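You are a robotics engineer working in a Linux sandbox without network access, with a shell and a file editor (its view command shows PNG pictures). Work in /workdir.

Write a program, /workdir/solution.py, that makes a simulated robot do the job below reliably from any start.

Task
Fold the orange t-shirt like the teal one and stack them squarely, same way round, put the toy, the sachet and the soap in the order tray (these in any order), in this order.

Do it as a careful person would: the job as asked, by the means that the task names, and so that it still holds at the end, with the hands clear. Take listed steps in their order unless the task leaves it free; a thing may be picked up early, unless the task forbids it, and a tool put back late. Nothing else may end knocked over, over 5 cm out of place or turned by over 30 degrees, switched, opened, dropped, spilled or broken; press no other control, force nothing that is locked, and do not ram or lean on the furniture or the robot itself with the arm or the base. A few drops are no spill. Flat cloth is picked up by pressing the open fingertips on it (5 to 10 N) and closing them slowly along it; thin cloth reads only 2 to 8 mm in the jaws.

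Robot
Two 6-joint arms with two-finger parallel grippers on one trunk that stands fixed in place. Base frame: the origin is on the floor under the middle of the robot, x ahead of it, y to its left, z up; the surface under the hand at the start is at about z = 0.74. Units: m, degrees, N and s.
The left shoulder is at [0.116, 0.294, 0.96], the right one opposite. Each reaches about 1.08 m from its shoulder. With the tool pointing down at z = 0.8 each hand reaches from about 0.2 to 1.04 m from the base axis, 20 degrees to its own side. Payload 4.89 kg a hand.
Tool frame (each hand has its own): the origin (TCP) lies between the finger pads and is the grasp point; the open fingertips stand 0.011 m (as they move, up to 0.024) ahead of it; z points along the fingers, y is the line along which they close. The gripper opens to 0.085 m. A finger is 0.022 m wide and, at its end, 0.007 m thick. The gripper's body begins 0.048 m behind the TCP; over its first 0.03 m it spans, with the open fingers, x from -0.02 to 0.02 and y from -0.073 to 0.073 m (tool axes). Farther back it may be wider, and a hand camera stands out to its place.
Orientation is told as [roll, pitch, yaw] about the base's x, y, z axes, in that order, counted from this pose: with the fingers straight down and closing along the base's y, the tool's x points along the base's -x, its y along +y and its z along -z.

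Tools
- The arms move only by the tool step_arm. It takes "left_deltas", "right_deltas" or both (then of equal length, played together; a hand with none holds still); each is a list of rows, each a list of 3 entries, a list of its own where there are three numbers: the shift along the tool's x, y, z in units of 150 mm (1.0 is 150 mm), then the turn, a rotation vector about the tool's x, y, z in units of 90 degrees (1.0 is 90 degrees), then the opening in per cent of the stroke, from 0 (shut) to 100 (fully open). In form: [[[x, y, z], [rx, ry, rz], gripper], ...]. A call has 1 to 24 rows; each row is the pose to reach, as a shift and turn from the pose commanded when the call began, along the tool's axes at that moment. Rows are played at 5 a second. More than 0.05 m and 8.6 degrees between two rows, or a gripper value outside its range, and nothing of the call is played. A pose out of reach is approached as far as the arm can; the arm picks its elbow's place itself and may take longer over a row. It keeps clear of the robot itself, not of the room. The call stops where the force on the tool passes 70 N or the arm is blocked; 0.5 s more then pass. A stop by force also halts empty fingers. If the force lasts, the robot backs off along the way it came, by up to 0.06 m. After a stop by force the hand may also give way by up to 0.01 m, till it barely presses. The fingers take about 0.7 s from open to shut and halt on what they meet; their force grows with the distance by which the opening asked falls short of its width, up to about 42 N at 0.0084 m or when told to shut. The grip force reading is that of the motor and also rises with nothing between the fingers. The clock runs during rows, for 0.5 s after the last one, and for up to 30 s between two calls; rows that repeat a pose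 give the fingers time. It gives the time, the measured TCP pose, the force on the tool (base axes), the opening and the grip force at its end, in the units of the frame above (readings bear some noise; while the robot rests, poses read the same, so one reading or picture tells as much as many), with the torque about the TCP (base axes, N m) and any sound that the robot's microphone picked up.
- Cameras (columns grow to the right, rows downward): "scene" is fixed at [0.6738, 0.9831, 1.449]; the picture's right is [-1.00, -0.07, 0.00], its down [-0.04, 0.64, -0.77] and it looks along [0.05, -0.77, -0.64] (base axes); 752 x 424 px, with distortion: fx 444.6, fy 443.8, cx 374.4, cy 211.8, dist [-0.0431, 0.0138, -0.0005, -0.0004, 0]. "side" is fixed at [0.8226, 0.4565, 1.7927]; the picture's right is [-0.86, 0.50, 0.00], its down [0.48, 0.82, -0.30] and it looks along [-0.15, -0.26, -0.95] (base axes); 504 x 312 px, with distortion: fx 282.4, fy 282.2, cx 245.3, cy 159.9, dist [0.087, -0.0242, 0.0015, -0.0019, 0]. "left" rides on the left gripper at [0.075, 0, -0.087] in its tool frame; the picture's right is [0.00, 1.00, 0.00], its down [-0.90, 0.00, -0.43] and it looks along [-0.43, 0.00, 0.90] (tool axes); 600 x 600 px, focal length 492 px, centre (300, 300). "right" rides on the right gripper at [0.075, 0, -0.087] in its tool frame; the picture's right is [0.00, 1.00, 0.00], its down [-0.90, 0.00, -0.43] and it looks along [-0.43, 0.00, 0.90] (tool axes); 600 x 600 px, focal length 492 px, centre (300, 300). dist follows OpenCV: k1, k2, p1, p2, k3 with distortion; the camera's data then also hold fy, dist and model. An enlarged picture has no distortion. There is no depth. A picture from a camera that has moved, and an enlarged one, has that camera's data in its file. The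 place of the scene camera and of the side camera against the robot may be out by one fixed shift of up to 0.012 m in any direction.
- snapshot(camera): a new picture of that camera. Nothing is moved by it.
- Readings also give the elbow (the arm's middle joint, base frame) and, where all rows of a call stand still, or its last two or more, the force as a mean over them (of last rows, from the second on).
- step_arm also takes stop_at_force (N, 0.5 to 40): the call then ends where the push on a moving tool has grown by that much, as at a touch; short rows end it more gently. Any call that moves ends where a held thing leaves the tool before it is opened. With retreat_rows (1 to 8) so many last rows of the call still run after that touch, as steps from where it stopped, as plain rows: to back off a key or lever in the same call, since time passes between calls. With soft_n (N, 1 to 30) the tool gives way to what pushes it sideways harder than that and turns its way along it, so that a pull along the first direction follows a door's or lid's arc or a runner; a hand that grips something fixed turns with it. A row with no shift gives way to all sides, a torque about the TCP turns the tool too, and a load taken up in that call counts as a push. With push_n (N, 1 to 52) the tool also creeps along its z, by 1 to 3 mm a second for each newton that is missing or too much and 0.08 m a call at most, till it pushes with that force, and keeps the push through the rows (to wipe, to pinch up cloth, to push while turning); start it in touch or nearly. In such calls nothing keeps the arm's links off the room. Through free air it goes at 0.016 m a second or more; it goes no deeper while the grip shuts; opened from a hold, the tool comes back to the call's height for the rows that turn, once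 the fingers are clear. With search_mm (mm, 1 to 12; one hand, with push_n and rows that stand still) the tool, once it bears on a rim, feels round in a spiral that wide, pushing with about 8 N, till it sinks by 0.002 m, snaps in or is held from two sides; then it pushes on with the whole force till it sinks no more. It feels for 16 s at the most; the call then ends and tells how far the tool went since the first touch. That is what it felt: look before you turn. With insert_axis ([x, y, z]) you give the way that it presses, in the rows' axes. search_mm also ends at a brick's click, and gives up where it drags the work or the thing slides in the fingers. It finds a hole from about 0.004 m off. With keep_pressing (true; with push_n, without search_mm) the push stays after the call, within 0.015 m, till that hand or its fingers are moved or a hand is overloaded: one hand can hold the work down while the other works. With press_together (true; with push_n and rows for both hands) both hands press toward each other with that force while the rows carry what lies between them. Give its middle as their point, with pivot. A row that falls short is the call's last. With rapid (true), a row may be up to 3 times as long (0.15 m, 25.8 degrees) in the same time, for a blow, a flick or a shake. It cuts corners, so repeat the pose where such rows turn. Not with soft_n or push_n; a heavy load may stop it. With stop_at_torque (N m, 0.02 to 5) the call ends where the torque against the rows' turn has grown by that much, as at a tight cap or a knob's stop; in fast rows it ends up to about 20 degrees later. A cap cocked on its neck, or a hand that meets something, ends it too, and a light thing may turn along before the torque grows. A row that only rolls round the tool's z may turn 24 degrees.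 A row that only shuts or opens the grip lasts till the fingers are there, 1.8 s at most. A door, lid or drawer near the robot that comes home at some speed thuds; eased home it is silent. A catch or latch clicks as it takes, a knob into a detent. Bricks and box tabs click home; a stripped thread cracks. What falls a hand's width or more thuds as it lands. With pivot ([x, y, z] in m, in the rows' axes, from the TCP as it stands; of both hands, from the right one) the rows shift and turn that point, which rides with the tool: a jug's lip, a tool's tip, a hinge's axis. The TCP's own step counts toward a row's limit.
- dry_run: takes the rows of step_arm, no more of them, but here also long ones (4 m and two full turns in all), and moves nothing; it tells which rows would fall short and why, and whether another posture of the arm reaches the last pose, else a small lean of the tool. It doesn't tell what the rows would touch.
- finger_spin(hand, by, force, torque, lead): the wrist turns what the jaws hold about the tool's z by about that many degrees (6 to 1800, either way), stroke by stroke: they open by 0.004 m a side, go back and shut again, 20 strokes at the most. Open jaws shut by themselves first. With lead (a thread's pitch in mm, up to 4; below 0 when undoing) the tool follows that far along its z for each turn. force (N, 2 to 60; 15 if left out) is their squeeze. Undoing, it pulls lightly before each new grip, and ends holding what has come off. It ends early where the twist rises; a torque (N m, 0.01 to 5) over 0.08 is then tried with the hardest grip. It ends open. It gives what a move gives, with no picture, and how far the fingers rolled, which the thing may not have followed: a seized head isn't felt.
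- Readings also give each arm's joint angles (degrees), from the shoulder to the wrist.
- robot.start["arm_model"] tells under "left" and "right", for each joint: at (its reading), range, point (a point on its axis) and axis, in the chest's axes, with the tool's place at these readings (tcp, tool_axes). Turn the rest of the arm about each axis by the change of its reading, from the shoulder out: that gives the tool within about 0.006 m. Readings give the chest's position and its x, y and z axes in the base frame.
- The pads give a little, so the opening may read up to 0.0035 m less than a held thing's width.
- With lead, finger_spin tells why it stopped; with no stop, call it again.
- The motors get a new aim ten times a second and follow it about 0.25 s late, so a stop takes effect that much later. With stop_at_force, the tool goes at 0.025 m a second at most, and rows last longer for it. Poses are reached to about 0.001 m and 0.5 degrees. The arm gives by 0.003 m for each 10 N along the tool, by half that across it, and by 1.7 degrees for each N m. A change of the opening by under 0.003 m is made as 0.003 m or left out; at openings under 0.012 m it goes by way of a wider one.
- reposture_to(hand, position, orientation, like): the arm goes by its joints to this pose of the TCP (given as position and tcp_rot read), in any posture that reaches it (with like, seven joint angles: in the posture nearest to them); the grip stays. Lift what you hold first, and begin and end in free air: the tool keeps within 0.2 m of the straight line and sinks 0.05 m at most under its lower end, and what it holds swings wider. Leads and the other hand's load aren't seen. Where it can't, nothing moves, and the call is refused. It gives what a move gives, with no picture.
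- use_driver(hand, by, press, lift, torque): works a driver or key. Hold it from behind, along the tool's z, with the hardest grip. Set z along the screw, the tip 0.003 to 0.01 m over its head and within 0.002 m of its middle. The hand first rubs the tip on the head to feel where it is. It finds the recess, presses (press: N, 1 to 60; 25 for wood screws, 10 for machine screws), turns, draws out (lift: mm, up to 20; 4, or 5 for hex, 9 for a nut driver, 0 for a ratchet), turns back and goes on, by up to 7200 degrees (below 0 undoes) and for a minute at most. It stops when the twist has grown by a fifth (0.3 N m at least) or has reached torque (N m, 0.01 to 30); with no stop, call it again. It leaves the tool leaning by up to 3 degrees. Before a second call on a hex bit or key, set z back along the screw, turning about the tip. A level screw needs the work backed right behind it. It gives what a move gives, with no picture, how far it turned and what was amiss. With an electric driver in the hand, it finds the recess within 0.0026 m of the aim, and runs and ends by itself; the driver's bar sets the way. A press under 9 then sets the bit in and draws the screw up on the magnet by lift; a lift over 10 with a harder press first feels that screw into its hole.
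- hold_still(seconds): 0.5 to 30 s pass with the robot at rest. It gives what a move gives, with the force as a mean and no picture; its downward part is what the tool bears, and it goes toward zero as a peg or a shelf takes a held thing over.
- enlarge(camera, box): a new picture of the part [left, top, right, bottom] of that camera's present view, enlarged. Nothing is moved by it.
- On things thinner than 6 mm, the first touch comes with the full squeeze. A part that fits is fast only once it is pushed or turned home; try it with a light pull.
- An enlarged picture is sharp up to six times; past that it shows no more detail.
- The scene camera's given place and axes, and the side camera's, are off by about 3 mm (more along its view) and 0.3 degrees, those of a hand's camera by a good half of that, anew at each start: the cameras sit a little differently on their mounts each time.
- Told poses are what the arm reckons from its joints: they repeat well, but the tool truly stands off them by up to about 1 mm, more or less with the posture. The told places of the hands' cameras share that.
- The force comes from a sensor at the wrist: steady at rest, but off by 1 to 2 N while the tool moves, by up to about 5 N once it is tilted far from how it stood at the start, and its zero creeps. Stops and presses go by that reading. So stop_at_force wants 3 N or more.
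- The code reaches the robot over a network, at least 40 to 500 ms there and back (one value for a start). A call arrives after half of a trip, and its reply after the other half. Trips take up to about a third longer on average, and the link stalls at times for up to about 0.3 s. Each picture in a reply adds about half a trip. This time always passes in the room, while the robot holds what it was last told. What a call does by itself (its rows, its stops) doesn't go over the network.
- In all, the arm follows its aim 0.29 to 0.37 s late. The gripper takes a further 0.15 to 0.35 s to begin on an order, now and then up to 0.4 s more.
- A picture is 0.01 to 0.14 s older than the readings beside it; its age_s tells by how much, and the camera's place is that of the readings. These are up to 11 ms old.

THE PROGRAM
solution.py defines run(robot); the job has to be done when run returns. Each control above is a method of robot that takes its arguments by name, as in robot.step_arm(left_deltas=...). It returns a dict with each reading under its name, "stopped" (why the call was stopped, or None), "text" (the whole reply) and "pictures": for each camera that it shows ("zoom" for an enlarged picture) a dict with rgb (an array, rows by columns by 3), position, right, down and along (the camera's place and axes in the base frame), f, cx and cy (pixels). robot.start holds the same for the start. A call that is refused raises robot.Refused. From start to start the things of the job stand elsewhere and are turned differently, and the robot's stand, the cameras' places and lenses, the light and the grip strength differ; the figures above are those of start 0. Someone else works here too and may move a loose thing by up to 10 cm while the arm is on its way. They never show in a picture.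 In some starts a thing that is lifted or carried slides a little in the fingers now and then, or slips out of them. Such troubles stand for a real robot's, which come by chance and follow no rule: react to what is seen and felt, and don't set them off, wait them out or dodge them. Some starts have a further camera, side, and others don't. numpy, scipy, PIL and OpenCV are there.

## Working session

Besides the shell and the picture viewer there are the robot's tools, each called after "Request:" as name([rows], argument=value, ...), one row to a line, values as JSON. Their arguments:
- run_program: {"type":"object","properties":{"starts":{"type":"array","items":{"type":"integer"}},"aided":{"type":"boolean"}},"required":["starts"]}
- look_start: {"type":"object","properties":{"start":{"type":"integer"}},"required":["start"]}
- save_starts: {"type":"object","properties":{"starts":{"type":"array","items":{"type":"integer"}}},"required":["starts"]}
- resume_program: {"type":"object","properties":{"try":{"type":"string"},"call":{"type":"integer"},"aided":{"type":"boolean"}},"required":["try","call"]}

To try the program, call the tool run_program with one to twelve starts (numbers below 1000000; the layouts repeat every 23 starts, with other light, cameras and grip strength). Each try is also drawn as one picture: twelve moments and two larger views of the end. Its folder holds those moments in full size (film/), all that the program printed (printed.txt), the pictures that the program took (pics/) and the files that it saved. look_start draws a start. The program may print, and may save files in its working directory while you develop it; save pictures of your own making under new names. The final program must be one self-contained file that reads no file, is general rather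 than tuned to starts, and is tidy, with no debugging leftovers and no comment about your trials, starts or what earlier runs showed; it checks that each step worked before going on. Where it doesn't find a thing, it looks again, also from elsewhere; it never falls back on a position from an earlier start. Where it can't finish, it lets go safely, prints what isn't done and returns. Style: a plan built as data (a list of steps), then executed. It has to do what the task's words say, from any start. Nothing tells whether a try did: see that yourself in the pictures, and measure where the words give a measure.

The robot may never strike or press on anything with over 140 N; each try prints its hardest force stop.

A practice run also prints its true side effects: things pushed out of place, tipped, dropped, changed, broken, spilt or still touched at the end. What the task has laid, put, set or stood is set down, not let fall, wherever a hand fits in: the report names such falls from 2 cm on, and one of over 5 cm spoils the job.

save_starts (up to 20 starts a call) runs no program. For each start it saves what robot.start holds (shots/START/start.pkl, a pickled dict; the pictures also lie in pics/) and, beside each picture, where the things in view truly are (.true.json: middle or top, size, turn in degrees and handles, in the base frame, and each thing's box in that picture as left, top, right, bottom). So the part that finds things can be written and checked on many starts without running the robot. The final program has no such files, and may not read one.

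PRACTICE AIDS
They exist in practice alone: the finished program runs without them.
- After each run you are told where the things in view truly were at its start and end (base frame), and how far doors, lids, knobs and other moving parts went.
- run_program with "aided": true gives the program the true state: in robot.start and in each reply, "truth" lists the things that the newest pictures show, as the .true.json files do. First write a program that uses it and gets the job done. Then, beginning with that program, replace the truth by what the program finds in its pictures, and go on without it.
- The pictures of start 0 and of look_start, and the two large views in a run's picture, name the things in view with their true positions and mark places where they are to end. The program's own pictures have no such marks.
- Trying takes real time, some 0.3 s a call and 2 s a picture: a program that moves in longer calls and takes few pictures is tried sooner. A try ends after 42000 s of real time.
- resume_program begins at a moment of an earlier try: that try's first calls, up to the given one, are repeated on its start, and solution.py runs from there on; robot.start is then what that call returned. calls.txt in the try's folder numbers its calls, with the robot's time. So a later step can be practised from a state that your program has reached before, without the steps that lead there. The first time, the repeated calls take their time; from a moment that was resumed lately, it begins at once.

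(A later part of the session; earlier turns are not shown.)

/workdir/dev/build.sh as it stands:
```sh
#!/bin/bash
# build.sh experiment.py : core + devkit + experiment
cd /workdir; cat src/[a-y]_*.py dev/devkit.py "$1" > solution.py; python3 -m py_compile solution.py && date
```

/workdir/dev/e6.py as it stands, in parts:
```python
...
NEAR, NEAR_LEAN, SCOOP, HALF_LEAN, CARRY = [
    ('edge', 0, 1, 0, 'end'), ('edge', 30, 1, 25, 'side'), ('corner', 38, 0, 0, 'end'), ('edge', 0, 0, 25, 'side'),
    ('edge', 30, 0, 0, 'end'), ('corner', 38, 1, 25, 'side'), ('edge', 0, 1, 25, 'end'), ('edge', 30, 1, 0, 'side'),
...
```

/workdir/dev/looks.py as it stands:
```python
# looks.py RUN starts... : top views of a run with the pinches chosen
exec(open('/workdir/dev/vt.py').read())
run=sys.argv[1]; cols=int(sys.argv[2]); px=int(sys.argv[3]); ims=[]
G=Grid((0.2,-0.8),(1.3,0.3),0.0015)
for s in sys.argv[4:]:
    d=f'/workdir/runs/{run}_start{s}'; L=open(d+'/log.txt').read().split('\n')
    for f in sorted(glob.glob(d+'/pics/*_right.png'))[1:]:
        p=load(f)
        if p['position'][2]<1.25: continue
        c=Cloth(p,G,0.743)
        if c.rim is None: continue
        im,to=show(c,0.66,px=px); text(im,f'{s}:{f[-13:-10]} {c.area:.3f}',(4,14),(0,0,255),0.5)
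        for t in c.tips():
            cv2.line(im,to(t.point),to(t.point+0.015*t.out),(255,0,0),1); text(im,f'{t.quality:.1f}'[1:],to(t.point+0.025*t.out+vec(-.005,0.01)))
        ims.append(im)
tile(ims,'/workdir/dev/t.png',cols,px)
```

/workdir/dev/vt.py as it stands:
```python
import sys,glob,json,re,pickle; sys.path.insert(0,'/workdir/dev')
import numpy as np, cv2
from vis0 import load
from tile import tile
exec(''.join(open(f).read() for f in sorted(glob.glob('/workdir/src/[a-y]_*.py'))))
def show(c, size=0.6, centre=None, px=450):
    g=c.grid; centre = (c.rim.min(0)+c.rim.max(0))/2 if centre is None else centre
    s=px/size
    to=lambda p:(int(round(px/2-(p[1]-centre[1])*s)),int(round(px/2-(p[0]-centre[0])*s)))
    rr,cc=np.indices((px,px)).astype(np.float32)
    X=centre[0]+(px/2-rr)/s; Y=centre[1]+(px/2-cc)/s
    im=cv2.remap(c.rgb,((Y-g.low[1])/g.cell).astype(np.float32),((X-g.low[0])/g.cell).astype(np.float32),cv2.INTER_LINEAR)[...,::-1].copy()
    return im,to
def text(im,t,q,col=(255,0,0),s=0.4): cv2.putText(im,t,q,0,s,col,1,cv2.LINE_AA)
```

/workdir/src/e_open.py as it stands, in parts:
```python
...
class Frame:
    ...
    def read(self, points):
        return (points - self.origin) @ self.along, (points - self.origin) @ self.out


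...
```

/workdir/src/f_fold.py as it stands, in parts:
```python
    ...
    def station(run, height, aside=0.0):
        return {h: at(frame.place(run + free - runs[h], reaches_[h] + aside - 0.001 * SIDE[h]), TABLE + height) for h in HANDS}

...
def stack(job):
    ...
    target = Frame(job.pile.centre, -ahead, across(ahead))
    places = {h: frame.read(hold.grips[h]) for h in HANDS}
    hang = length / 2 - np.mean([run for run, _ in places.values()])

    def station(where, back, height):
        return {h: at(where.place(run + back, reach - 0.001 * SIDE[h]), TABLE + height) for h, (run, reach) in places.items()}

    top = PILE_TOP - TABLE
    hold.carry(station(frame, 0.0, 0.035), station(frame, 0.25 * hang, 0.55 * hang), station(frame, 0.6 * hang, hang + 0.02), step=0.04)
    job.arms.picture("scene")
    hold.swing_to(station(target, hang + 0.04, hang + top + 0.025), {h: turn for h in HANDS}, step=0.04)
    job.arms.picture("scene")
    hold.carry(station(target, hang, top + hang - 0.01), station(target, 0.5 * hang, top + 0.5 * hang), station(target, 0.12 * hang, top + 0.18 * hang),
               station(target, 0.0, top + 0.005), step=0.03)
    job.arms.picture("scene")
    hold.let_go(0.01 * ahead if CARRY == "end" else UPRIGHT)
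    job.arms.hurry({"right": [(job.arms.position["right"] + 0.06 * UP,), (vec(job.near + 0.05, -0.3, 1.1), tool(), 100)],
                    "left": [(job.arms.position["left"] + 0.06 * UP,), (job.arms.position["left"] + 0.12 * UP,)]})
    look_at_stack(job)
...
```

```bash
cd /workdir; python3 - <<'E'
s=open('src/f_fold.py').read()
s=s.replace('''station(frame, 0.6 * hang, hang + 0.02), step=0.04)''','''station(frame, 0.6 * hang, hang + top + 0.02), step=0.04)''')
s=s.replace("hang + 0.04, hang + top + 0.025)","hang + 0.04, hang + top + 0.03)")
open('src/f_fold.py','w').write(s)
E
dev/build.sh dev/e6.py; time python3 dev/m5.py 0 1 2 3 4 5 6 7 8 9 10 11 | sed 's/  */ /g; s/\. /,/g; s/\.[0-9]*//g; s/{[^;]*;/;/g' | cut -c1-900
```

```text
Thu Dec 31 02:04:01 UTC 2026
done
open_shirt; HOLD corners [36, 17] ; 36 [0,0]; 17 [0,0]; HOLD drape [-16, 45] ; -15 [0,0]; 45 [0,0]; fold_near_side; -95 [0,0]; 84 [0,0]; fold_in_half; -5 [-9 1]; -5 [ 4 -0]; 
 [56] 3r t=77 ['REACH left row 2 0 0 -24']
stack; -6 [-4 0 ]; -6 [ 9 -1]; pat; 
== 0 118
the edges of the shirt cannot be reached
open_shirt; HOLD corners [38, 17] ; 37 [0,0]; 17 [0,0]; HOLD drape [-20, 43] ; -19 [0,0]; 43 [0,0]; fold_near_side; -95 [0,0]; 84 [0,0]; 
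 [43] 3r t=60 ['REACH left row 1 0 0 76','REACH left row 2 0 0 76']
fold_in_half; -6 [0,0]; -6 [14 -1]; stack; TROUBLE the edges of the shirt cannot be reached; 
== 1 83
done
open_shirt; HOLD corners [-144, 17] ; -144 [0,0]; 17 [0,0]; HOLD drape [-14, 48] ; -14 [0,0]; 47 [0,0]; fold_near_side; -19 [23 -8]; 41 [18 16]; 
 [45] 3r t=60 ['REACH left row 2 0 0 4']
fold_in_half; -5 [-4 0]; -5 [ 9 -1]; stack; 
 [65] 6r t=86 ['GAP row 3 0']
-5 [-4 0 ]; -5 [ 9 -0]; 
== 2 108
done
open_shirt; HOLD corners [22, 18] ; 22 [9 3]; 17 [0,0]; HOLD drape [-17, 49] ; -16 [0,0]; 48 [0,0]; fold_near_side; -95 [0,0]; 84 [0,0]; fold_in_half; -6 [-9 1]; -6 [ 4 -0]; 
 [56] 3r t=75 ['REACH left row 1 0 0 -23','REACH left row 2 0 0 -23']
stack; -85 [-10 -20]; -95 [11 -1]; pat; 
== 3 114
done
open_shirt; HOLD corners [37, 18] ; 36 [0,0]; 18 [0,0]; HOLD drape [-15, 47] ; -15 [0,0]; 47 [0,0]; fold_near_side; -95 [0,0]; 84 [0,0]; fold_in_half; -5 [-4 0]; -5 [ 9 -1]; 
 [56] 3r t=75 ['REACH left row 2 0 0 -26']
stack; -5 [0,0]; -5 [19 -1]; 
== 4 104
done
open_shirt; HOLD corners [-142, 18] ; -141 [0,0]; 17 [0,0]; HOLD drape [-17, 44] ; -17 [0,0]; 44 [0,0]; fold_near_side; -19 [23 -8]; 39 [19 15]; 
 [45] 3r t=59 ['REACH left row 2 0 0 4']
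fold_in_half; -5 [-9 1]; -5 [ 4 -0]; 
 [58] 3r t=77 ['REACH left row 2 0 0 -28']
stack; 
 [64] 7r t=85 ['REACH left row 5 0 0 70']
-95 [-12 -3]; -95 [11 -1]; 
== 5 107
done
open_shirt; HOLD corners [36, 18] ; 36 [0,0]; 17 [0,0]; HOLD drape [-14, 46] ; -14 [0,0]; 45 [0,0]; fold_near_side; -95 [0,0]; 84 [0,0]; fold_in_half; -5 [-9 1]; -5 [ 4 -0]; 
 [56] 3r t=77 ['REACH left row 2 0 0 -28']
stack; -5 [0,0]; -5 [19 -2]; pat; 
== 6 118
done
open_shirt; HOLD corners [-144, 18] ; -143 [0,0]; 17 [0,0]; HOLD drape [-15, 44] ; -14 [0,0]; 44 [0,0]; fold_near_side; -95 [0,0]; 84 [0,0]; fold_in_half; -5 [-4 0]; -5 [ 9 -1]; stack; -96 [-12 -8]; -96 [11 -1]; 
== 7 106
done
open_shirt; HOLD corners [38, 18] ; 37 [0,0]; 17 [0,0]; HOLD drape [-17, 45] ; -16 [0,0]; 44 [0,0]; fold_near_side; -19 [23 -8]; 39 [19 15]; 
 [43] 3r t=59 ['REACH left row 2 0 0 4']
fold_in_half; -6 [-4 0]; -6 [ 9 -1]; stack; -5 [-4 0]; -5 [ 9 -1]; 
== 8 107
done
open_shirt; HOLD corners [36, 18] ; 36 [0,0]; 18 [0,0]; HOLD drape [-17, 44] ; -16 [0,0]; 44 [0,0]; fold_near_side; -95 [0,0]; 84 [0,0]; fold_in_half; -5 [-4 0]; -5 [ 9 -1]; stack; -96 [-13 -8]; -96 [11 -1]; pat; 
== 9 116
done
open_shirt; HOLD corners [37, 18] ; 36 [0,0]; 18 [0,0]; HOLD drape [-14, 48] ; -14 [0,0]; 47 [0,0]; fold_near_side; -95 [0,0]; 84 [0,0]; 
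 [43] 3r t=59 ['REACH left row 2 0 0 79']
fold_in_half; -6 [-4 0]; -6 [ 9 -1]; 
 [56] 3r t=77 ['REACH left row 1 0 0 -27','REACH left row 2 0 0 -27']
stack; -5 [0,0]; -5 [19 -2]; 
== 10 106
done
open_shirt; HOLD corners [37, 16] ; 36 [0,0]; 16 [0,0]; HOLD drape [-15, 45] ; -15 [0,0]; 45 [0,0]; fold_near_side; -95 [0,0]; 84 [0,0]; fold_in_half; -5 [-4 0]; -5 [ 9 -1 ]; 
 [56] 3r t=75 ['REACH left row 2 0 0 -28']
stack; -6 [-4 0]; -6 [ 9 -1 ]; 
 [73] 3r t=99 ['REACH right row 1 0 0 -53','REACH right row 2 0 0 -53']

 [74] 8r t=10 ['REACH right row 0 0 0 -53']

== 11 104
real	0m51.906s
user	0m48.250s
sys	0m4.634s
```

```bash
cd /workdir; sed -i "s/('edge', 0, 1, 0, 'end'), ('edge', 30, 1, 25, 'side')/('edge', 0, 1, 0, 'end'), ('edge', 30, 1, 0, 'end')/" dev/e6.py; dev/build.sh dev/e6.py; python3 dev/m5.py 1 | tail -22 | cut -c1-200
```

```text
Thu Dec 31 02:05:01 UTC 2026
[54] 6r t=75.3 real=0 l [0.85,-0.136,0.775] [-19,-5,-5] F[0,0,0] w0.004 g20 | r [0.695,-0.127,0.776] [2,-20,-6] F[0,0,0] w0.004 g20
[55] 1r t=76.3 real=0 l [0.85,-0.136,0.775] [-19,-5,-5] F[0,0,0] w0.037 g20 | r [0.695,-0.127,0.776] [2,-20,-6] F[0,0,0] w0.037 g20
[56] 3r t=77.7 real=0 l [0.847,-0.134,0.861] [-19,-5,-5] F[0,0,0] w0.037 g20 | r [0.68,-0.139,0.862] [2,-20,-6] F[0,0,0] w0.037 g20
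[57] 6r t=79.7 real=0 l [0.639,0.283,1.08] [0,0,0] F[0,0,0] w0.085 g20 | r [0.62,-0.177,1.33] [0,0,0] F[0,0,0] w0.085 g20
LOOK area 0.045 print 0.0
PACKET run 0.189 0.42 reach -0.206 -0.001 size 0.23 0.205 area 0.045
STEP stack
[59] 2r t=81.2 real=0 l [0.715,0.272,1.13] [0,21,-13] F[0,0,0] w0.085 g20
PILE [0.719 0.271] 3.004
[61] 6r t=83.5 real=0 l [0.84,-0.154,0.85] [0,-20,-16] F[0,0,0] w0.046 g20 | r [0.689,-0.141,0.849] [0,-40,4] F[0,0,0] w0.046 g20
pinch left [ 0.845 -0.173] adjusted [0. 0.] yaw -16.136 lean [19.212 -5.558]
pinch right [ 0.701 -0.156] adjusted [0.    0.001] yaw 3.864 lean [39.909  2.696]
[64] 9r t=86.7 real=0 l [0.842,-0.134,0.765] [0,-20,-16] F[0,0,0] w0.004 g20 | r [0.691,-0.121,0.764] [0,-40,4] F[0,0,0] w0.004 g20
[65] 10r t=89.5 real=0 l [0.859,-0.014,1.016] [-18,-9,-15] F[0,0,0] w0.004 g20 | r [0.71,-0.006,1.017] [-1,-20,4] F[0,0,0] w0.004 g20
[67] 18r t=94.2 real=0 l [0.561,0.339,1.027] [1,10,83] F[0,0,0] w0.004 g20 | r [0.567,0.19,1.026] [-2,-5,103] F[0,0,0] w0.004 g20
[69] 13r t=97.9 real=0 l [0.792,0.349,0.81] [0,5,83] F[0,0,0] w0.004 g20 | r [0.795,0.199,0.811] [-10,-11,104] F[0,0,0] w0.004 g20
[71] 1r t=99.2 real=0 l [0.792,0.349,0.81] [0,5,83] F[0,0,0] w0.046 g20 | r [0.795,0.199,0.811] [-10,-11,104] F[0,0,0] w0.046 g20
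[72] 3r t=100.6 real=0 l [0.803,0.353,0.898] [0,5,83] F[0,0,0] w0.046 g20 | r [0.8,0.19,0.897] [-10,-11,104] F[0,0,0] w0.046 g20
[73] 7r t=102.8 real=0 l [0.803,0.353,1.018] [0,5,83] F[0,0,0] w0.046 g20 | r [0.659,-0.3,1.1] [0,0,0] F[0,0,0] w0.085 g20  ['REACH right row 0 0.820 0.203 -73']
[74] 5r t=104.6 real=0 l [0.715,0.272,1.13] [0,21,-13] F[0,0,0] w0.085 g20
STACKED run -0.115 0.116 reach -0.103 0.103 size 0.231 0.206 area 0.048
```

Request:
run_program(starts=[0,1,2,3,4,5,6,7,8,9,10,11], aided=true)

```text
start 0: the program ran to its end; ended at 242 s after 149 calls; force stops 0; side effects: none; picture: runs/010_start0/film.png
truly, at the start (base frame, m): orange t-shirt middle [0.605, 0.025, 0.765], its own corners (two of the hem, then the upper outer ends) [[0.521, 0.04, 0.742], [0.597, -0.007, 0.754], [0.602, 0.127, 0.741], [0.576, -0.044, 0.741]], the middle of its top edge [0.686, 0.099, 0.743], 19% lying open; toy middle [0.784, 0.342, 0.753], turned 2.0 degrees; order tray top [0.928, 0.478, 0.744], turned -66.0 degrees; sachet middle [0.765, 0.548, 0.749], turned 30.0 degrees; soap middle [0.777, 0.44, 0.751], turned -22.0 degrees; folded teal t-shirt middle [0.56, 0.447, 0.771], turned -87.0 degrees; folded grey t-shirt middle [0.565, 0.454, 0.75], turned -90.0 degrees
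truly, at the end (base frame, m): orange t-shirt middle [0.467, 0.397, 0.745], its own corners (two of the hem, then the upper outer ends) [[0.609, 0.501, 0.789], [0.686, 0.363, 0.756], [0.356, 0.269, 0.651], [0.396, 0.375, 0.645]], the middle of its top edge [0.42, 0.287, 0.694], 39% lying open; toy middle [0.919, 0.429, 0.757], turned 24.0 degrees; order tray top [0.928, 0.478, 0.744], turned -66.0 degrees; sachet middle [0.883, 0.495, 0.753], turned 24.0 degrees; soap middle [0.96, 0.489, 0.755], turned 24.0 degrees; order tray middle [0.928, 0.478, 0.757], turned -66.0 degrees; folded teal t-shirt middle [0.564, 0.448, 0.771], turned -88.0 degrees; folded grey t-shirt middle [0.566, 0.454, 0.75], turned -90.0 degrees; green shorts middle [0.669, 0.82, 0.774], its own corners (two of the hem, then the upper outer ends) [[0.621, 0.831, 0.741], [0.626, 0.712, 0.741], [0.736, 0.7, 0.744], [0.761, 0.849, 0.743]], the middle of its top edge [0.69, 0.744, 0.741], 18% lying open
['soap', 'sachet', 'toy']
done

start 1: the program ran to its end; ended at 99 s after 47 calls; force stops 0; side effects: none; picture: runs/010_start1/film.png
truly, at the start (base frame, m): orange t-shirt middle [0.77, -0.067, 0.765], its own corners (two of the hem, then the upper outer ends) [[0.684, -0.07, 0.742], [0.769, -0.1, 0.754], [0.744, 0.032, 0.741], [0.757, -0.14, 0.741]], the middle of its top edge [0.833, 0.023, 0.743], 19% lying open; toy middle [0.916, 0.184, 0.753], turned 28.0 degrees; order tray top [1.086, 0.224, 0.744], turned -107.0 degrees; sachet middle [0.966, 0.386, 0.749], turned -8.0 degrees; soap middle [0.921, 0.301, 0.751], turned 6.0 degrees; folded teal t-shirt middle [0.719, 0.271, 0.771], turned -87.0 degrees; folded grey t-shirt middle [0.724, 0.278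, 0.75], turned -90.0 degrees
truly, at the end (base frame, m): orange t-shirt middle [0.791, -0.152, 0.747], its own corners (two of the hem, then the upper outer ends) [[0.779, -0.379, 0.754], [0.648, -0.393, 0.755], [0.785, -0.048, 0.767], [0.77, -0.014, 0.747]], the middle of its top edge [0.823, 0.061, 0.742], 62% lying open; toy middle [0.916, 0.184, 0.753], turned 28.0 degrees; order tray top [1.086, 0.224, 0.744], turned -107.0 degrees; sachet middle [0.966, 0.386, 0.749], turned -8.0 degrees; soap middle [0.921, 0.301, 0.751], turned 6.0 degrees; folded teal t-shirt middle [0.719, 0.271, 0.771], turned -87.0 degrees; folded grey t-shirt middle [0.724, 0.278, 0.75], turned -90.0 degrees; order tray middle [1.086, 0.224, 0.757], turned -107.0 degrees
a side of the shirt is not where it should be

start 2: the program ran to its end; ended at 103 s after 54 calls; force stops 0; side effects: child tee is still touched; picture: runs/010_start2/film.png
truly, at the start (base frame, m): orange t-shirt middle [0.468, -0.082, 0.765], its own corners (two of the hem, then the upper outer ends) [[0.386, -0.056, 0.742], [0.456, -0.113, 0.754], [0.478, 0.02, 0.741], [0.43, -0.147, 0.741]], the middle of its top edge [0.558, -0.02, 0.743], 19% lying open; toy middle [0.589, 0.243, 0.753], turned 0.0 degrees; order tray top [0.755, 0.271, 0.744], turned -114.0 degrees; sachet middle [0.585, 0.435, 0.749], turned 36.0 degrees; soap middle [0.588, 0.339, 0.751], turned 7.0 degrees; folded teal t-shirt middle [0.38, 0.31, 0.771], turned -90.0 degrees; order tray middle [0.755, 0.271, 0.757], turned -114.0 degrees; folded grey t-shirt middle [0.386, 0.316, 0.75], turned -93.0 degrees; green shorts middle [0.469, 0.72, 0.774], its own corners (two of the hem, then the upper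 outer ends) [[0.421, 0.731, 0.741], [0.427, 0.612, 0.741], [0.536, 0.6, 0.744], [0.561, 0.749, 0.743]], the middle of its top edge [0.49, 0.644, 0.741], 18% lying open
truly, at the end (base frame, m): orange t-shirt middle [0.672, -0.13, 0.747], its own corners (two of the hem, then the upper outer ends) [[0.661, -0.37, 0.748], [0.535, -0.369, 0.758], [0.677, -0.039, 0.774], [0.658, 0.017, 0.749]], the middle of its top edge [0.7, 0.077, 0.748], 58% lying open; toy middle [0.589, 0.243, 0.753], turned 0.0 degrees; order tray top [0.755, 0.271, 0.744], turned -114.0 degrees; sachet middle [0.585, 0.435, 0.749], turned 36.0 degrees; soap middle [0.588, 0.339, 0.751], turned 7.0 degrees; order tray middle [0.755, 0.271, 0.757], turned -114.0 degrees; folded teal t-shirt middle [0.38, 0.31, 0.771], turned -90.0 degrees; folded grey t-shirt middle [0.386, 0.316, 0.75], turned -93.0 degrees
the fingers did not catch the cloth

start 3: the program ran to its end; ended at 139 s after 73 calls; force stops 0; side effects: none; picture: runs/010_start3/film.png
truly, at the start (base frame, m): orange t-shirt middle [0.808, -0.077, 0.765], its own corners (two of the hem, then the upper outer ends) [[0.724, -0.09, 0.742], [0.811, -0.109, 0.754], [0.771, 0.019, 0.741], [0.804, -0.151, 0.741]], the middle of its top edge [0.86, 0.02, 0.743], 19% lying open; toy middle [0.907, 0.207, 0.753], turned -1.0 degrees; order tray top [1.079, 0.301, 0.744], turned -84.0 degrees; sachet middle [0.867, 0.378, 0.749], turned -4.0 degrees; soap middle [0.864, 0.286, 0.751], turned 5.0 degrees; folded teal t-shirt middle [0.662, 0.285, 0.771], turned -88.0 degrees; folded grey t-shirt middle [0.667, 0.291, 0.75], turned -90.0 degrees
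truly, at the end (base frame, m): orange t-shirt middle [0.724, -0.118, 0.751], its own corners (two of the hem, then the upper outer ends) [[0.746, -0.279, 0.756], [0.621, -0.302, 0.751], [0.666, -0.084, 0.745], [0.775, -0.103, 0.748]], the middle of its top edge [0.717, -0.179, 0.746], 41% lying open; toy middle [0.907, 0.207, 0.753], turned -1.0 degrees; order tray top [1.079, 0.301, 0.744], turned -84.0 degrees; sachet middle [0.867, 0.378, 0.749], turned -4.0 degrees; soap middle [0.864, 0.286, 0.751], turned 5.0 degrees; folded teal t-shirt middle [0.662, 0.285, 0.771], turned -88.0 degrees; folded grey t-shirt middle [0.667, 0.291, 0.75], turned -90.0 degrees
the edges of the shirt cannot be reached

start 4: the program ran to its end; ended at 247 s after 143 calls; force stops 0; side effects: none; picture: runs/010_start4/film.png
truly, at the start (base frame, m): orange t-shirt middle [0.64, -0.134, 0.765], its own corners (two of the hem, then the upper outer ends) [[0.556, -0.118, 0.742], [0.632, -0.166, 0.754], [0.637, -0.032, 0.741], [0.611, -0.203, 0.741]], the middle of its top edge [0.722, -0.061, 0.743], 19% lying open; toy middle [0.722, 0.21, 0.753], turned 26.0 degrees; order tray top [0.89, 0.237, 0.744], turned -107.0 degrees; sachet middle [0.751, 0.405, 0.749], turned 23.0 degrees; soap middle [0.749, 0.301, 0.751], turned 0.0 degrees; folded teal t-shirt middle [0.526, 0.256, 0.771], turned -85.0 degrees; folded grey t-shirt middle [0.531, 0.263, 0.75], turned -88.0 degrees; green shorts middle [0.619, 0.67, 0.774], its own corners (two of the hem, then the upper outer ends) [[0.571, 0.681, 0.741], [0.577, 0.562, 0.741], [0.686, 0.55, 0.744], [0.711, 0.699, 0.743]], the middle of its top edge [0.64, 0.594, 0.741], 18% lying open
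truly, at the end (base frame, m): orange t-shirt middle [0.475, 0.216, 0.783], its own corners (two of the hem, then the upper outer ends) [[0.638, 0.312, 0.788], [0.654, 0.183, 0.786], [0.413, 0.154, 0.761], [0.431, 0.14, 0.765]], the middle of its top edge [0.498, 0.112, 0.748], 37% lying open; toy middle [0.851, 0.208, 0.757], turned -17.0 degrees; order tray top [0.89, 0.238, 0.744], turned -107.0 degrees; sachet middle [0.866, 0.282, 0.753], turned -17.0 degrees; soap middle [0.921, 0.227, 0.755], turned -17.0 degrees; order tray middle [0.89, 0.238, 0.757], turned -107.0 degrees; folded teal t-shirt middle [0.527, 0.256, 0.771], turned -85.0 degrees; folded grey t-shirt middle [0.532, 0.263, 0.75], turned -88.0 degrees
['soap', 'sachet', 'toy']
done

start 5: the program ran to its end; ended at 206 s after 97 calls; force stops 0; side effects: none; picture: runs/010_start5/film.png
truly, at the start (base frame, m): orange t-shirt middle [0.556, -0.116, 0.765], its own corners (two of the hem, then the upper outer ends) [[0.476, -0.085, 0.742], [0.542, -0.146, 0.754], [0.572, -0.016, 0.741], [0.515, -0.179, 0.741]], the middle of its top edge [0.65, -0.059, 0.743], 19% lying open; toy middle [0.607, 0.177, 0.753], turned -7.0 degrees; order tray top [0.786, 0.297, 0.744], turned -116.0 degrees; sachet middle [0.633, 0.379, 0.749], turned -4.0 degrees; soap middle [0.627, 0.299, 0.751], turned 2.0 degrees; folded teal t-shirt middle [0.436, 0.333, 0.771], turned -85.0 degrees; folded grey t-shirt middle [0.441, 0.34, 0.75], turned -87.0 degrees; order tray middle [0.786, 0.297, 0.757], turned -116.0 degrees; green shorts middle [0.519, 0.67, 0.774], its own corners (two of the hem, then the upper outer ends) [[0.471, 0.681, 0.741], [0.476, 0.562, 0.741], [0.586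, 0.55, 0.744], [0.611, 0.699, 0.743]], the middle of its top edge [0.54, 0.594, 0.741], 18% lying open
truly, at the end (base frame, m): orange t-shirt middle [0.666, -0.123, 0.754], its own corners (two of the hem, then the upper outer ends) [[0.663, -0.297, 0.746], [0.52, -0.276, 0.759], [0.606, -0.056, 0.745], [0.7, -0.137, 0.751]], the middle of its top edge [0.654, -0.184, 0.753], 39% lying open; toy middle [0.607, 0.177, 0.753], turned -7.0 degrees; order tray top [0.786, 0.297, 0.744], turned -116.0 degrees; sachet middle [0.633, 0.379, 0.749], turned -4.0 degrees; soap middle [0.627, 0.299, 0.751], turned 2.0 degrees
the shirt is not where it was seen

start 6: the program ran to its end; ended at 285 s after 155 calls; force stops 0; side effects: none; picture: runs/010_start6/film.png
truly, at the start (base frame, m): orange t-shirt middle [0.739, 0.023, 0.765], its own corners (two of the hem, then the upper outer ends) [[0.661, -0.013, 0.742], [0.751, -0.008, 0.754], [0.678, 0.105, 0.741], [0.755, -0.05, 0.741]], the middle of its top edge [0.763, 0.13, 0.743], 19% lying open; toy middle [0.839, 0.334, 0.753], turned 9.0 degrees; order tray top [0.994, 0.351, 0.744], turned -72.0 degrees; sachet middle [0.867, 0.554, 0.749], turned -9.0 degrees; soap middle [0.844, 0.436, 0.751], turned 4.0 degrees; folded teal t-shirt middle [0.631, 0.452, 0.771], turned -95.0 degrees; folded grey t-shirt middle [0.637, 0.458, 0.75], turned -97.0 degrees
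truly, at the end (base frame, m): orange t-shirt middle [0.561, 0.424, 0.773], its own corners (two of the hem, then the upper outer ends) [[0.738, 0.475, 0.801], [0.732, 0.358, 0.798], [0.433, 0.4, 0.656], [0.495, 0.369, 0.749]], the middle of its top edge [0.572, 0.315, 0.742], 39% lying open; toy middle [0.98, 0.306, 0.757], turned 17.0 degrees; order tray top [0.993, 0.352, 0.744], turned -73.0 degrees; sachet middle [0.95, 0.375, 0.753], turned 17.0 degrees; soap middle [1.027, 0.361, 0.755], turned 18.0 degrees; order tray middle [0.993, 0.352, 0.757], turned -73.0 degrees; folded teal t-shirt middle [0.631, 0.452, 0.771], turned -95.0 degrees; folded grey t-shirt middle [0.637, 0.458, 0.75], turned -97.0 degrees
['soap', 'sachet', 'toy']
done

start 7: the program ran to its end; ended at 111 s after 50 calls; force stops 0; side effects: child tee is still touched; picture: runs/010_start7/film.png
truly, at the start (base frame, m): orange t-shirt middle [0.576, -0.153, 0.765], its own corners (two of the hem, then the upper outer ends) [[0.492, -0.169, 0.742], [0.581, -0.185, 0.754], [0.537, -0.059, 0.741], [0.575, -0.227, 0.741]], the middle of its top edge [0.626, -0.055, 0.743], 19% lying open; toy middle [0.721, 0.229, 0.753], turned -8.0 degrees; order tray top [0.866, 0.219, 0.744], turned -79.0 degrees; sachet middle [0.742, 0.383, 0.749], turned 3.0 degrees; soap middle [0.714, 0.3, 0.751], turned 2.0 degrees; folded teal t-shirt middle [0.536, 0.318, 0.771], turned -86.0 degrees; folded grey t-shirt middle [0.541, 0.324, 0.75], turned -88.0 degrees; green shorts middle [0.619, 0.67, 0.774], its own corners (two of the hem, then the upper outer ends) [[0.571, 0.681, 0.741], [0.576, 0.562, 0.741], [0.686, 0.55, 0.744], [0.711, 0.699, 0.743]], the middle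 of its top edge [0.64, 0.594, 0.741], 18% lying open
truly, at the end (base frame, m): orange t-shirt middle [0.667, -0.126, 0.747], its own corners (two of the hem, then the upper outer ends) [[0.658, -0.373, 0.75], [0.574, -0.36, 0.758], [0.661, -0.022, 0.776], [0.649, 0.008, 0.745]], the middle of its top edge [0.702, 0.082, 0.742], 57% lying open; toy middle [0.721, 0.229, 0.753], turned -8.0 degrees; order tray top [0.866, 0.219, 0.744], turned -79.0 degrees; sachet middle [0.742, 0.383, 0.749], turned 3.0 degrees; soap middle [0.714, 0.3, 0.751], turned 2.0 degrees; order tray middle [0.866, 0.219, 0.757], turned -79.0 degrees; folded teal t-shirt middle [0.536, 0.318, 0.771], turned -86.0 degrees; folded grey t-shirt middle [0.541, 0.324, 0.75], turned -88.0 degrees
the fingers did not catch the cloth

start 8: the program ran to its end; ended at 295 s after 162 calls; force stops 0; side effects: none; picture: runs/010_start8/film.png
truly, at the start (base frame, m): orange t-shirt middle [0.643, -0.033, 0.765], its own corners (two of the hem, then the upper outer ends) [[0.557, -0.035, 0.742], [0.641, -0.066, 0.754], [0.62, 0.066, 0.741], [0.628, -0.107, 0.741]], the middle of its top edge [0.708, 0.054, 0.743], 19% lying open; toy middle [0.752, 0.283, 0.753], turned 23.0 degrees; order tray top [0.907, 0.387, 0.744], turned -79.0 degrees; sachet middle [0.726, 0.463, 0.749], turned 3.0 degrees; soap middle [0.737, 0.387, 0.751], turned -8.0 degrees; folded teal t-shirt middle [0.544, 0.359, 0.771], turned -89.0 degrees; folded grey t-shirt middle [0.55, 0.365, 0.75], turned -92.0 degrees
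truly, at the end (base frame, m): orange t-shirt middle [0.497, 0.322, 0.786], its own corners (two of the hem, then the upper outer ends) [[0.661, 0.408, 0.788], [0.611, 0.271, 0.799], [0.452, 0.25, 0.775], [0.467, 0.244, 0.787]], the middle of its top edge [0.504, 0.206, 0.744], 32% lying open; toy middle [0.752, 0.283, 0.753], turned 23.0 degrees; order tray top [0.906, 0.389, 0.744], turned -79.0 degrees; sachet middle [0.865, 0.418, 0.753], turned 11.0 degrees; soap middle [0.941, 0.395, 0.755], turned 11.0 degrees; order tray middle [0.906, 0.389, 0.757], turned -79.0 degrees; folded teal t-shirt middle [0.545, 0.359, 0.771], turned -89.0 degrees; folded grey t-shirt middle [0.55, 0.365, 0.75], turned -92.0 degrees
the fingers met something beside the toy
the fingers met something beside the toy
the fingers met something beside the toy
['soap', 'sachet']
done

start 9: the program ran to its end; ended at 256 s after 153 calls; force stops 0; side effects: none; picture: runs/010_start9/film.png
truly, at the start (base frame, m): orange t-shirt middle [0.707, -0.064, 0.765], its own corners (two of the hem, then the upper outer ends) [[0.621, -0.066, 0.742], [0.705, -0.097, 0.754], [0.683, 0.036, 0.741], [0.692, -0.137, 0.741]], the middle of its top edge [0.772, 0.025, 0.743], 19% lying open; toy middle [0.78, 0.206, 0.753], turned -17.0 degrees; order tray top [0.954, 0.251, 0.744], turned -54.0 degrees; sachet middle [0.786, 0.376, 0.749], turned 3.0 degrees; soap middle [0.77, 0.304, 0.751], turned -5.0 degrees; folded teal t-shirt middle [0.582, 0.292, 0.771], turned -91.0 degrees; folded grey t-shirt middle [0.588, 0.298, 0.75], turned -94.0 degrees; green shorts middle [0.669, 0.67, 0.774], its own corners (two of the hem, then the upper outer ends) [[0.621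, 0.681, 0.741], [0.627, 0.562, 0.741], [0.736, 0.55, 0.744], [0.761, 0.699, 0.743]], the middle of its top edge [0.69, 0.594, 0.741], 18% lying open; order tray middle [0.954, 0.251, 0.757], turned -54.0 degrees
truly, at the end (base frame, m): orange t-shirt middle [0.495, 0.28, 0.773], its own corners (two of the hem, then the upper outer ends) [[0.681, 0.324, 0.797], [0.717, 0.212, 0.782], [0.421, 0.239, 0.745], [0.436, 0.228, 0.753]], the middle of its top edge [0.476, 0.192, 0.776], 36% lying open; toy middle [0.905, 0.25, 0.757], turned -54.0 degrees; order tray top [0.954, 0.251, 0.744], turned -54.0 degrees; sachet middle [0.96, 0.302, 0.753], turned -54.0 degrees; soap middle [0.972, 0.222, 0.755], turned -54.0 degrees; order tray middle [0.954, 0.251, 0.757], turned -54.0 degrees; folded teal t-shirt middle [0.582, 0.292, 0.771], turned -91.0 degrees; folded grey t-shirt middle [0.588, 0.298, 0.75], turned -94.0 degrees
['soap', 'sachet', 'toy']
done

start 10: the program ran to its end; ended at 287 s after 179 calls; force stops 0; side effects: none; picture: runs/010_start10/film.png
truly, at the start (base frame, m): orange t-shirt middle [0.738, -0.023, 0.765], its own corners (two of the hem, then the upper outer ends) [[0.654, -0.003, 0.742], [0.728, -0.054, 0.754], [0.74, 0.079, 0.741], [0.706, -0.09, 0.741]], the middle of its top edge [0.823, 0.047, 0.743], 19% lying open; toy middle [0.827, 0.261, 0.753], turned 3.0 degrees; order tray top [0.985, 0.29, 0.744], turned -86.0 degrees; sachet middle [0.822, 0.413, 0.749], turned 29.0 degrees; soap middle [0.841, 0.322, 0.751], turned 0.0 degrees; folded teal t-shirt middle [0.628, 0.289, 0.771], turned -91.0 degrees; folded grey t-shirt middle [0.633, 0.295, 0.75], turned -94.0 degrees
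truly, at the end (base frame, m): orange t-shirt middle [0.568, 0.243, 0.779], its own corners (two of the hem, then the upper outer ends) [[0.725, 0.323, 0.794], [0.724, 0.175, 0.79], [0.433, 0.218, 0.693], [0.52, 0.189, 0.773]], the middle of its top edge [0.578, 0.13, 0.742], 38% lying open; toy middle [0.827, 0.261, 0.753], turned 3.0 degrees; order tray top [0.985, 0.29, 0.744], turned -86.0 degrees; sachet middle [0.948, 0.321, 0.753], turned 4.0 degrees; soap middle [1.021, 0.289, 0.755], turned 4.0 degrees; order tray middle [0.985, 0.29, 0.757], turned -86.0 degrees; folded teal t-shirt middle [0.628, 0.289, 0.771], turned -91.0 degrees; folded grey t-shirt middle [0.634, 0.295, 0.75], turned -94.0 degrees
the sachet did not come up
the sachet did not come up
the fingers met something beside the toy
the fingers met something beside the toy
the fingers met something beside the toy
['soap', 'sachet']
done

start 11: the program ran to its end; ended at 225 s after 141 calls; force stops 0; side effects: none; picture: runs/010_start11/film.png
truly, at the start (base frame, m): orange t-shirt middle [0.671, 0.003, 0.765], its own corners (two of the hem, then the upper outer ends) [[0.589, 0.029, 0.742], [0.659, -0.028, 0.754], [0.681, 0.105, 0.741], [0.633, -0.062, 0.741]], the middle of its top edge [0.761, 0.065, 0.743], 19% lying open; toy middle [0.77, 0.266, 0.753], turned 9.0 degrees; order tray top [0.929, 0.287, 0.744], turned -75.0 degrees; sachet middle [0.814, 0.442, 0.749], turned -3.0 degrees; soap middle [0.77, 0.352, 0.751], turned -3.0 degrees; folded teal t-shirt middle [0.58, 0.357, 0.771], turned -87.0 degrees; folded grey t-shirt middle [0.585, 0.364, 0.75], turned -90.0 degrees; green shorts middle [0.669, 0.72, 0.774], its own corners (two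 of the hem, then the upper outer ends) [[0.621, 0.731, 0.741], [0.627, 0.612, 0.741], [0.736, 0.6, 0.744], [0.761, 0.749, 0.743]], the middle of its top edge [0.69, 0.644, 0.741], 18% lying open
truly, at the end (base frame, m): orange t-shirt middle [0.538, 0.292, 0.786], its own corners (two of the hem, then the upper outer ends) [[0.573, 0.412, 0.786], [0.719, 0.296, 0.742], [0.469, 0.264, 0.751], [0.567, 0.196, 0.767]], the middle of its top edge [0.54, 0.248, 0.742], 33% lying open; toy middle [0.91, 0.245, 0.757], turned 14.0 degrees; order tray top [0.928, 0.289, 0.744], turned -76.0 degrees; sachet middle [0.886, 0.316, 0.753], turned 14.0 degrees; soap middle [0.963, 0.297, 0.755], turned 14.0 degrees; order tray middle [0.928, 0.289, 0.757], turned -76.0 degrees; folded teal t-shirt middle [0.58, 0.357, 0.771], turned -87.0 degrees; folded grey t-shirt middle [0.586, 0.364, 0.75], turned -90.0 degrees
['soap', 'sachet', 'toy']
done
```

```bash
cd /workdir; for s in 0 1 2 3 4 5 6 7 8 9 10 11; do echo "== $s"; grep -h "^near\|HOLD\|READY\|STRIP\|HEM\|PACKET\|TROUBLE\|STACKED" runs/010_start$s/log.txt | sed 's/{.*//; s/  */ /g' | cut -c1-190; done; python3 dev/looks.py 010 7 220 0 1 2 3 4 5 6 7
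```

```text
== 0
near 0.48 left 0.12 edge 0 1 0 end
HOLD corners [[0.724, 0.12], [0.522, 0.048]] [49, -40] 
HOLD shoulders [[0.592, -0.061], [0.893, 0.058]] [-8, 69] 
HOLD drape [[0.918, 0.057], [0.556, 0.037]] [-132, -55] 
READY stray 0.005 neck [ 0.459 -0.099] cuff [ 0.319 -0.347] hem [-0.014 -0.221] moved [-0.027 0.025] turn 2.671
STRIP want 0.2 widths [0.235 0.217] stray 0.006 0.008 length 0.468 neck [ 0.461 -0.103] shift 0.099 moved [-0.024 -0.09 ] turn -5.667
HEM expected 0.188 -0.111 seen None ahead 0.046
PACKET run 0.08 0.379 reach -0.249 0.008 size 0.299 0.257 area 0.063
STACKED run -0.184 0.126 reach -0.158 0.106 size 0.31 0.263 area 0.058
STACKED run -0.184 0.125 reach -0.156 0.107 size 0.309 0.263 area 0.058
== 1
near 0.605 left 0.1 edge 30 1 0 end
HOLD corners [[0.864, 0.054], [0.68, -0.061]] [-117, -27] 
HOLD drape [[0.663, -0.079], [0.769, -0.451]] [-12, 54] 
READY stray 0.007 neck [ 0.474 -0.111] cuff [ 0.346 -0.377] hem [-0.008 -0.243] moved [-0.017 0.028] turn 3.622
TROUBLE a side of the shirt is not where it should be
== 2
near 0.48 left 0.12 corner 38 0 0 end
HOLD corners [[0.6, -0.001], [0.389, -0.048]] [-140, -48] 
HOLD drape [[0.568, -0.044], [0.659, -0.428]] [-23, 56] 
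READY stray 0.009 neck [ 0.461 -0.123] cuff [ 0.342 -0.376] hem [-0.007 -0.26 ] moved [-0.014 0.028] turn 4.216
STRIP want 0.216 widths [0.23 0.229] stray 0.008 0.005 length 0.473 neck None shift 0.088 moved [-0.03 -0.083] turn -6.42
TROUBLE the fingers did not catch the cloth
== 3
near 0.555 left 0.119 edge 0 0 25 side
HOLD corners [[0.884, 0.057], [0.718, -0.08]] [-111, -22] 
HOLD shoulders [[0.661, -0.123], [0.961, 0.036]] [-1, 62] 
HOLD drape [[0.979, 0.054], [0.593, 0.033]] [17, -56] 
READY stray 0.014 neck [ 0.467 -0.117] cuff [ 0.358 -0.383] hem [-0.011 -0.263] moved [-0.015 0.026] turn 6.245
STRIP want 0.216 widths [0.241 0.242] stray 0.008 0.003 length 0.477 neck [ 0.467 -0.12 ] shift 0.095 moved [-0.018 -0.081] turn -4.759
HEM expected 0.19 -0.122 seen [ 0.196 -0.144] ahead 0.05
PACKET run 0.077 0.382 reach -0.277 0.007 size 0.304 0.283 area 0.07
TROUBLE the edges of the shirt cannot be reached
== 4
near 0.48 left 0.087 edge 30 0 0 end
HOLD corners [[0.763, -0.037], [0.557, -0.109]] [-133, -40] 
HOLD shoulders [[0.585, -0.156], [0.892, -0.017]] [-10, 78] 
HOLD drape [[0.931, -0.005], [0.534, -0.014]] [23, -53] 
READY stray 0.005 neck [ 0.471 -0.12 ] cuff [ 0.344 -0.379] hem [ 0.008 -0.277] moved [-0.012 0.025] turn 4.629
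STRIP want 0.216 widths [0.233 0.244] stray 0.004 0.009 length 0.475 neck [ 0.47 -0.123] shift 0.084 moved [-0.018 -0.068] turn -4.519
HEM expected 0.189 -0.121 seen None ahead 0.051
PACKET run 0.111 0.392 reach -0.265 -0.003 size 0.282 0.262 area 0.065
STACKED run -0.183 0.124 reach -0.15 0.12 size 0.307 0.27 area 0.062
== 5
near 0.48 left 0.12 corner 38 1 25 side
HOLD corners [[0.69, -0.044], [0.476, -0.077]] [-143, -53] 
HOLD drape [[0.585, -0.056], [0.658, -0.422]] [-10, 52] 
READY stray 0.003 neck None cuff [ 0.345 -0.347] hem [-0.005 -0.247] moved [-0.007 0.02 ] turn 3.859
HOLD drape [[0.492, -0.009], [0.579, -0.364]] [-9, 56] 
READY stray 0.004 neck [ 0.468 -0.087] cuff [ 0.336 -0.351] hem [ 0.002 -0.262] moved [-0.006 0.008] turn 0.98
HOLD drape [[0.495, -0.0], [0.555, -0.342]] [-4, 48] 
READY stray 0.008 neck [ 0.433 -0.112] cuff [ 0.314 -0.342] hem [ 0.01 -0.251] moved [-0.002 0.022] turn 3.346
STRIP want 0.216 widths [0.243 0.219] stray 0.006 0.015 length 0.439 neck [ 0.435 -0.118] shift 0.083 moved [-0.027 -0.083] turn -6.561
HEM expected 0.174 -0.115 seen None ahead 0.045
PACKET run 0.101 0.391 reach -0.26 0.033 size 0.29 0.292 area 0.052
TROUBLE the shirt is not where it was seen
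== 6
near 0.515 left 0.12 edge 0 1 25 end
HOLD corners [[0.781, 0.169], [0.758, -0.102]] [-94, 81] 
HOLD drape [[0.708, 0.021], [0.533, -0.31]] [-61, 8] 
READY stray 0.003 neck [ 0.469 -0.091] cuff [ 0.352 -0.362] hem [ 0.021 -0.285] moved [-0.006 0.013] turn 1.747
HOLD drape [[0.52, 0.013], [0.572, -0.325]] [-15, 39] 
READY stray 0.007 neck [ 0.471 -0.106] cuff [ 0.341 -0.367] hem [-0.006 -0.246] moved [-0.015 0.02 ] turn 2.659
STRIP want 0.213 widths [0.231 0.24 ] stray 0.006 0.008 length 0.47 neck [ 0.468 -0.11 ] shift 0.093 moved [-0.023 -0.089] turn -6.494
HEM expected 0.193 -0.119 seen None ahead 0.039
PACKET run 0.1 0.378 reach -0.264 0.003 size 0.279 0.267 area 0.061
STACKED run -0.174 0.121 reach -0.171 0.117 size 0.295 0.288 area 0.064
STACKED run -0.175 0.121 reach -0.171 0.117 size 0.296 0.288 area 0.064
== 7
near 0.48 left 0.12 edge 30 1 0 side
HOLD corners [[0.653, -0.022], [0.487, -0.163]] [-113, -20] 
HOLD drape [[0.573, -0.068], [0.673, -0.438]] [-9, 60] 
READY stray 0.007 neck [ 0.473 -0.102] cuff [ 0.348 -0.365] hem [ 0.002 -0.261] moved [-0.009 0.027] turn 4.29
STRIP want 0.203 widths [0.212 0.239] stray 0.007 0.01 length 0.475 neck [ 0.472 -0.109] shift 0.1 moved [-0.027 -0.094] turn -7.18
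TROUBLE the fingers did not catch the cloth
== 8
near 0.48 left 0.12 corner 38 1 0 end
HOLD corners [[0.741, 0.088], [0.557, -0.022]] [-121, -32] 
HOLD shoulders [[0.582, -0.045], [0.886, 0.054]] [-14, 73] 
HOLD drape [[0.934, 0.02], [0.542, 0.045]] [-157, -62] 
READY stray 0.009 neck [ 0.453 -0.112] cuff [ 0.318 -0.361] hem [ 0.017 -0.272] moved [0.004 0.03 ] turn 6.176
STRIP want 0.216 widths [0.224 0.215] stray 0.009 0.006 length 0.462 neck [ 0.451 -0.113] shift 0.091 moved [-0.021 -0.084] turn -5.31
HEM expected 0.185 -0.112 seen None ahead 0.046
PACKET run 0.093 0.38 reach -0.229 0.027 size 0.287 0.255 area 0.061
STACKED run -0.166 0.132 reach -0.146 0.113 size 0.298 0.259 area 0.054
TROUBLE the fingers met something beside the toy
TROUBLE the fingers met something beside the toy
TROUBLE the fingers met something beside the toy
== 9
near 0.48 left 0.12 edge 0 1 0 side
HOLD corners [[0.807, 0.053], [0.623, -0.059]] [-117, -30] 
TROUBLE the hands were stopped (stopped in row 17 (right hand): the held thing left the tool; the commanded pose is now the measured one)
HOLD corners [[0.885, -0.164], [0.451, -0.165]] [1, -65] 
HOLD drape [[0.585, -0.088], [0.718, -0.425]] [-9, 63] 
READY stray 0.006 neck [ 0.468 -0.112] cuff [ 0.329 -0.375] hem [-0.013 -0.227] moved [-0.014 0.026] turn 3.608
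STRIP want 0.216 widths [0.25 0.222] stray 0.006 0.012 length 0.479 neck [ 0.475 -0.118] shift 0.085 moved [-0.026 -0.081] turn -6.373
HEM expected 0.197 -0.119 seen [ 0.199 -0.154] ahead 0.04
PACKET run 0.124 0.409 reach -0.28 -0.003 size 0.285 0.278 area 0.067
STACKED run -0.198 0.133 reach -0.115 0.114 size 0.331 0.228 area 0.06
STACKED run -0.196 0.133 reach -0.115 0.115 size 0.329 0.23 area 0.06
== 10
near 0.52 left 0.12 edge 30 1 25 end
HOLD corners [[0.864, 0.066], [0.659, 0.007]] [44, -46] 
HOLD shoulders [[0.622, -0.076], [0.928, 0.049]] [-2, 68] 
HOLD drape [[0.967, 0.031], [0.591, 0.067]] [-154, -62] 
READY stray 0.003 neck [ 0.459 -0.111] cuff [ 0.34 -0.358] hem [ 0.012 -0.25 ] moved [-0.018 0.03 ] turn 4.44
STRIP want 0.216 widths [0.242 0.224] stray 0.003 0.016 length 0.463 neck [ 0.458 -0.109] shift 0.099 moved [-0.018 -0.091] turn -4.68
HEM expected 0.186 -0.114 seen None ahead 0.046
PACKET run 0.094 0.38 reach -0.264 0.014 size 0.286 0.278 area 0.067
STACKED run -0.181 0.122 reach -0.176 0.114 size 0.302 0.289 area 0.063
TROUBLE the sachet did not come up
TROUBLE the sachet did not come up
TROUBLE the fingers met something beside the toy
TROUBLE the fingers met something beside the toy
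TROUBLE the fingers met something beside the toy
== 11
near 0.48 left 0.12 edge 30 0 25 end
HOLD corners [[0.801, 0.085], [0.595, 0.04]] [43, -49] 
HOLD shoulders [[0.59, -0.056], [0.894, 0.056]] [-12, 65] 
HOLD drape [[0.92, 0.031], [0.545, 0.067]] [-87, -66] 
READY stray 0.003 neck [ 0.47 -0.107] cuff [ 0.339 -0.362] hem [ 0.003 -0.254] moved [-0.004 0.023] turn 3.957
STRIP want 0.214 widths [0.239 0.23 ] stray 0.004 0.009 length 0.469 neck [ 0.469 -0.109] shift 0.085 moved [-0.019 -0.074] turn -4.54
HEM expected 0.19 -0.117 seen [ 0.204 -0.152] ahead 0.043
PACKET run 0.114 0.413 reach -0.271 0.049 size 0.298 0.32 area 0.051
STACKED run -0.174 0.131 reach -0.166 0.087 size 0.304 0.253 area 0.054
```

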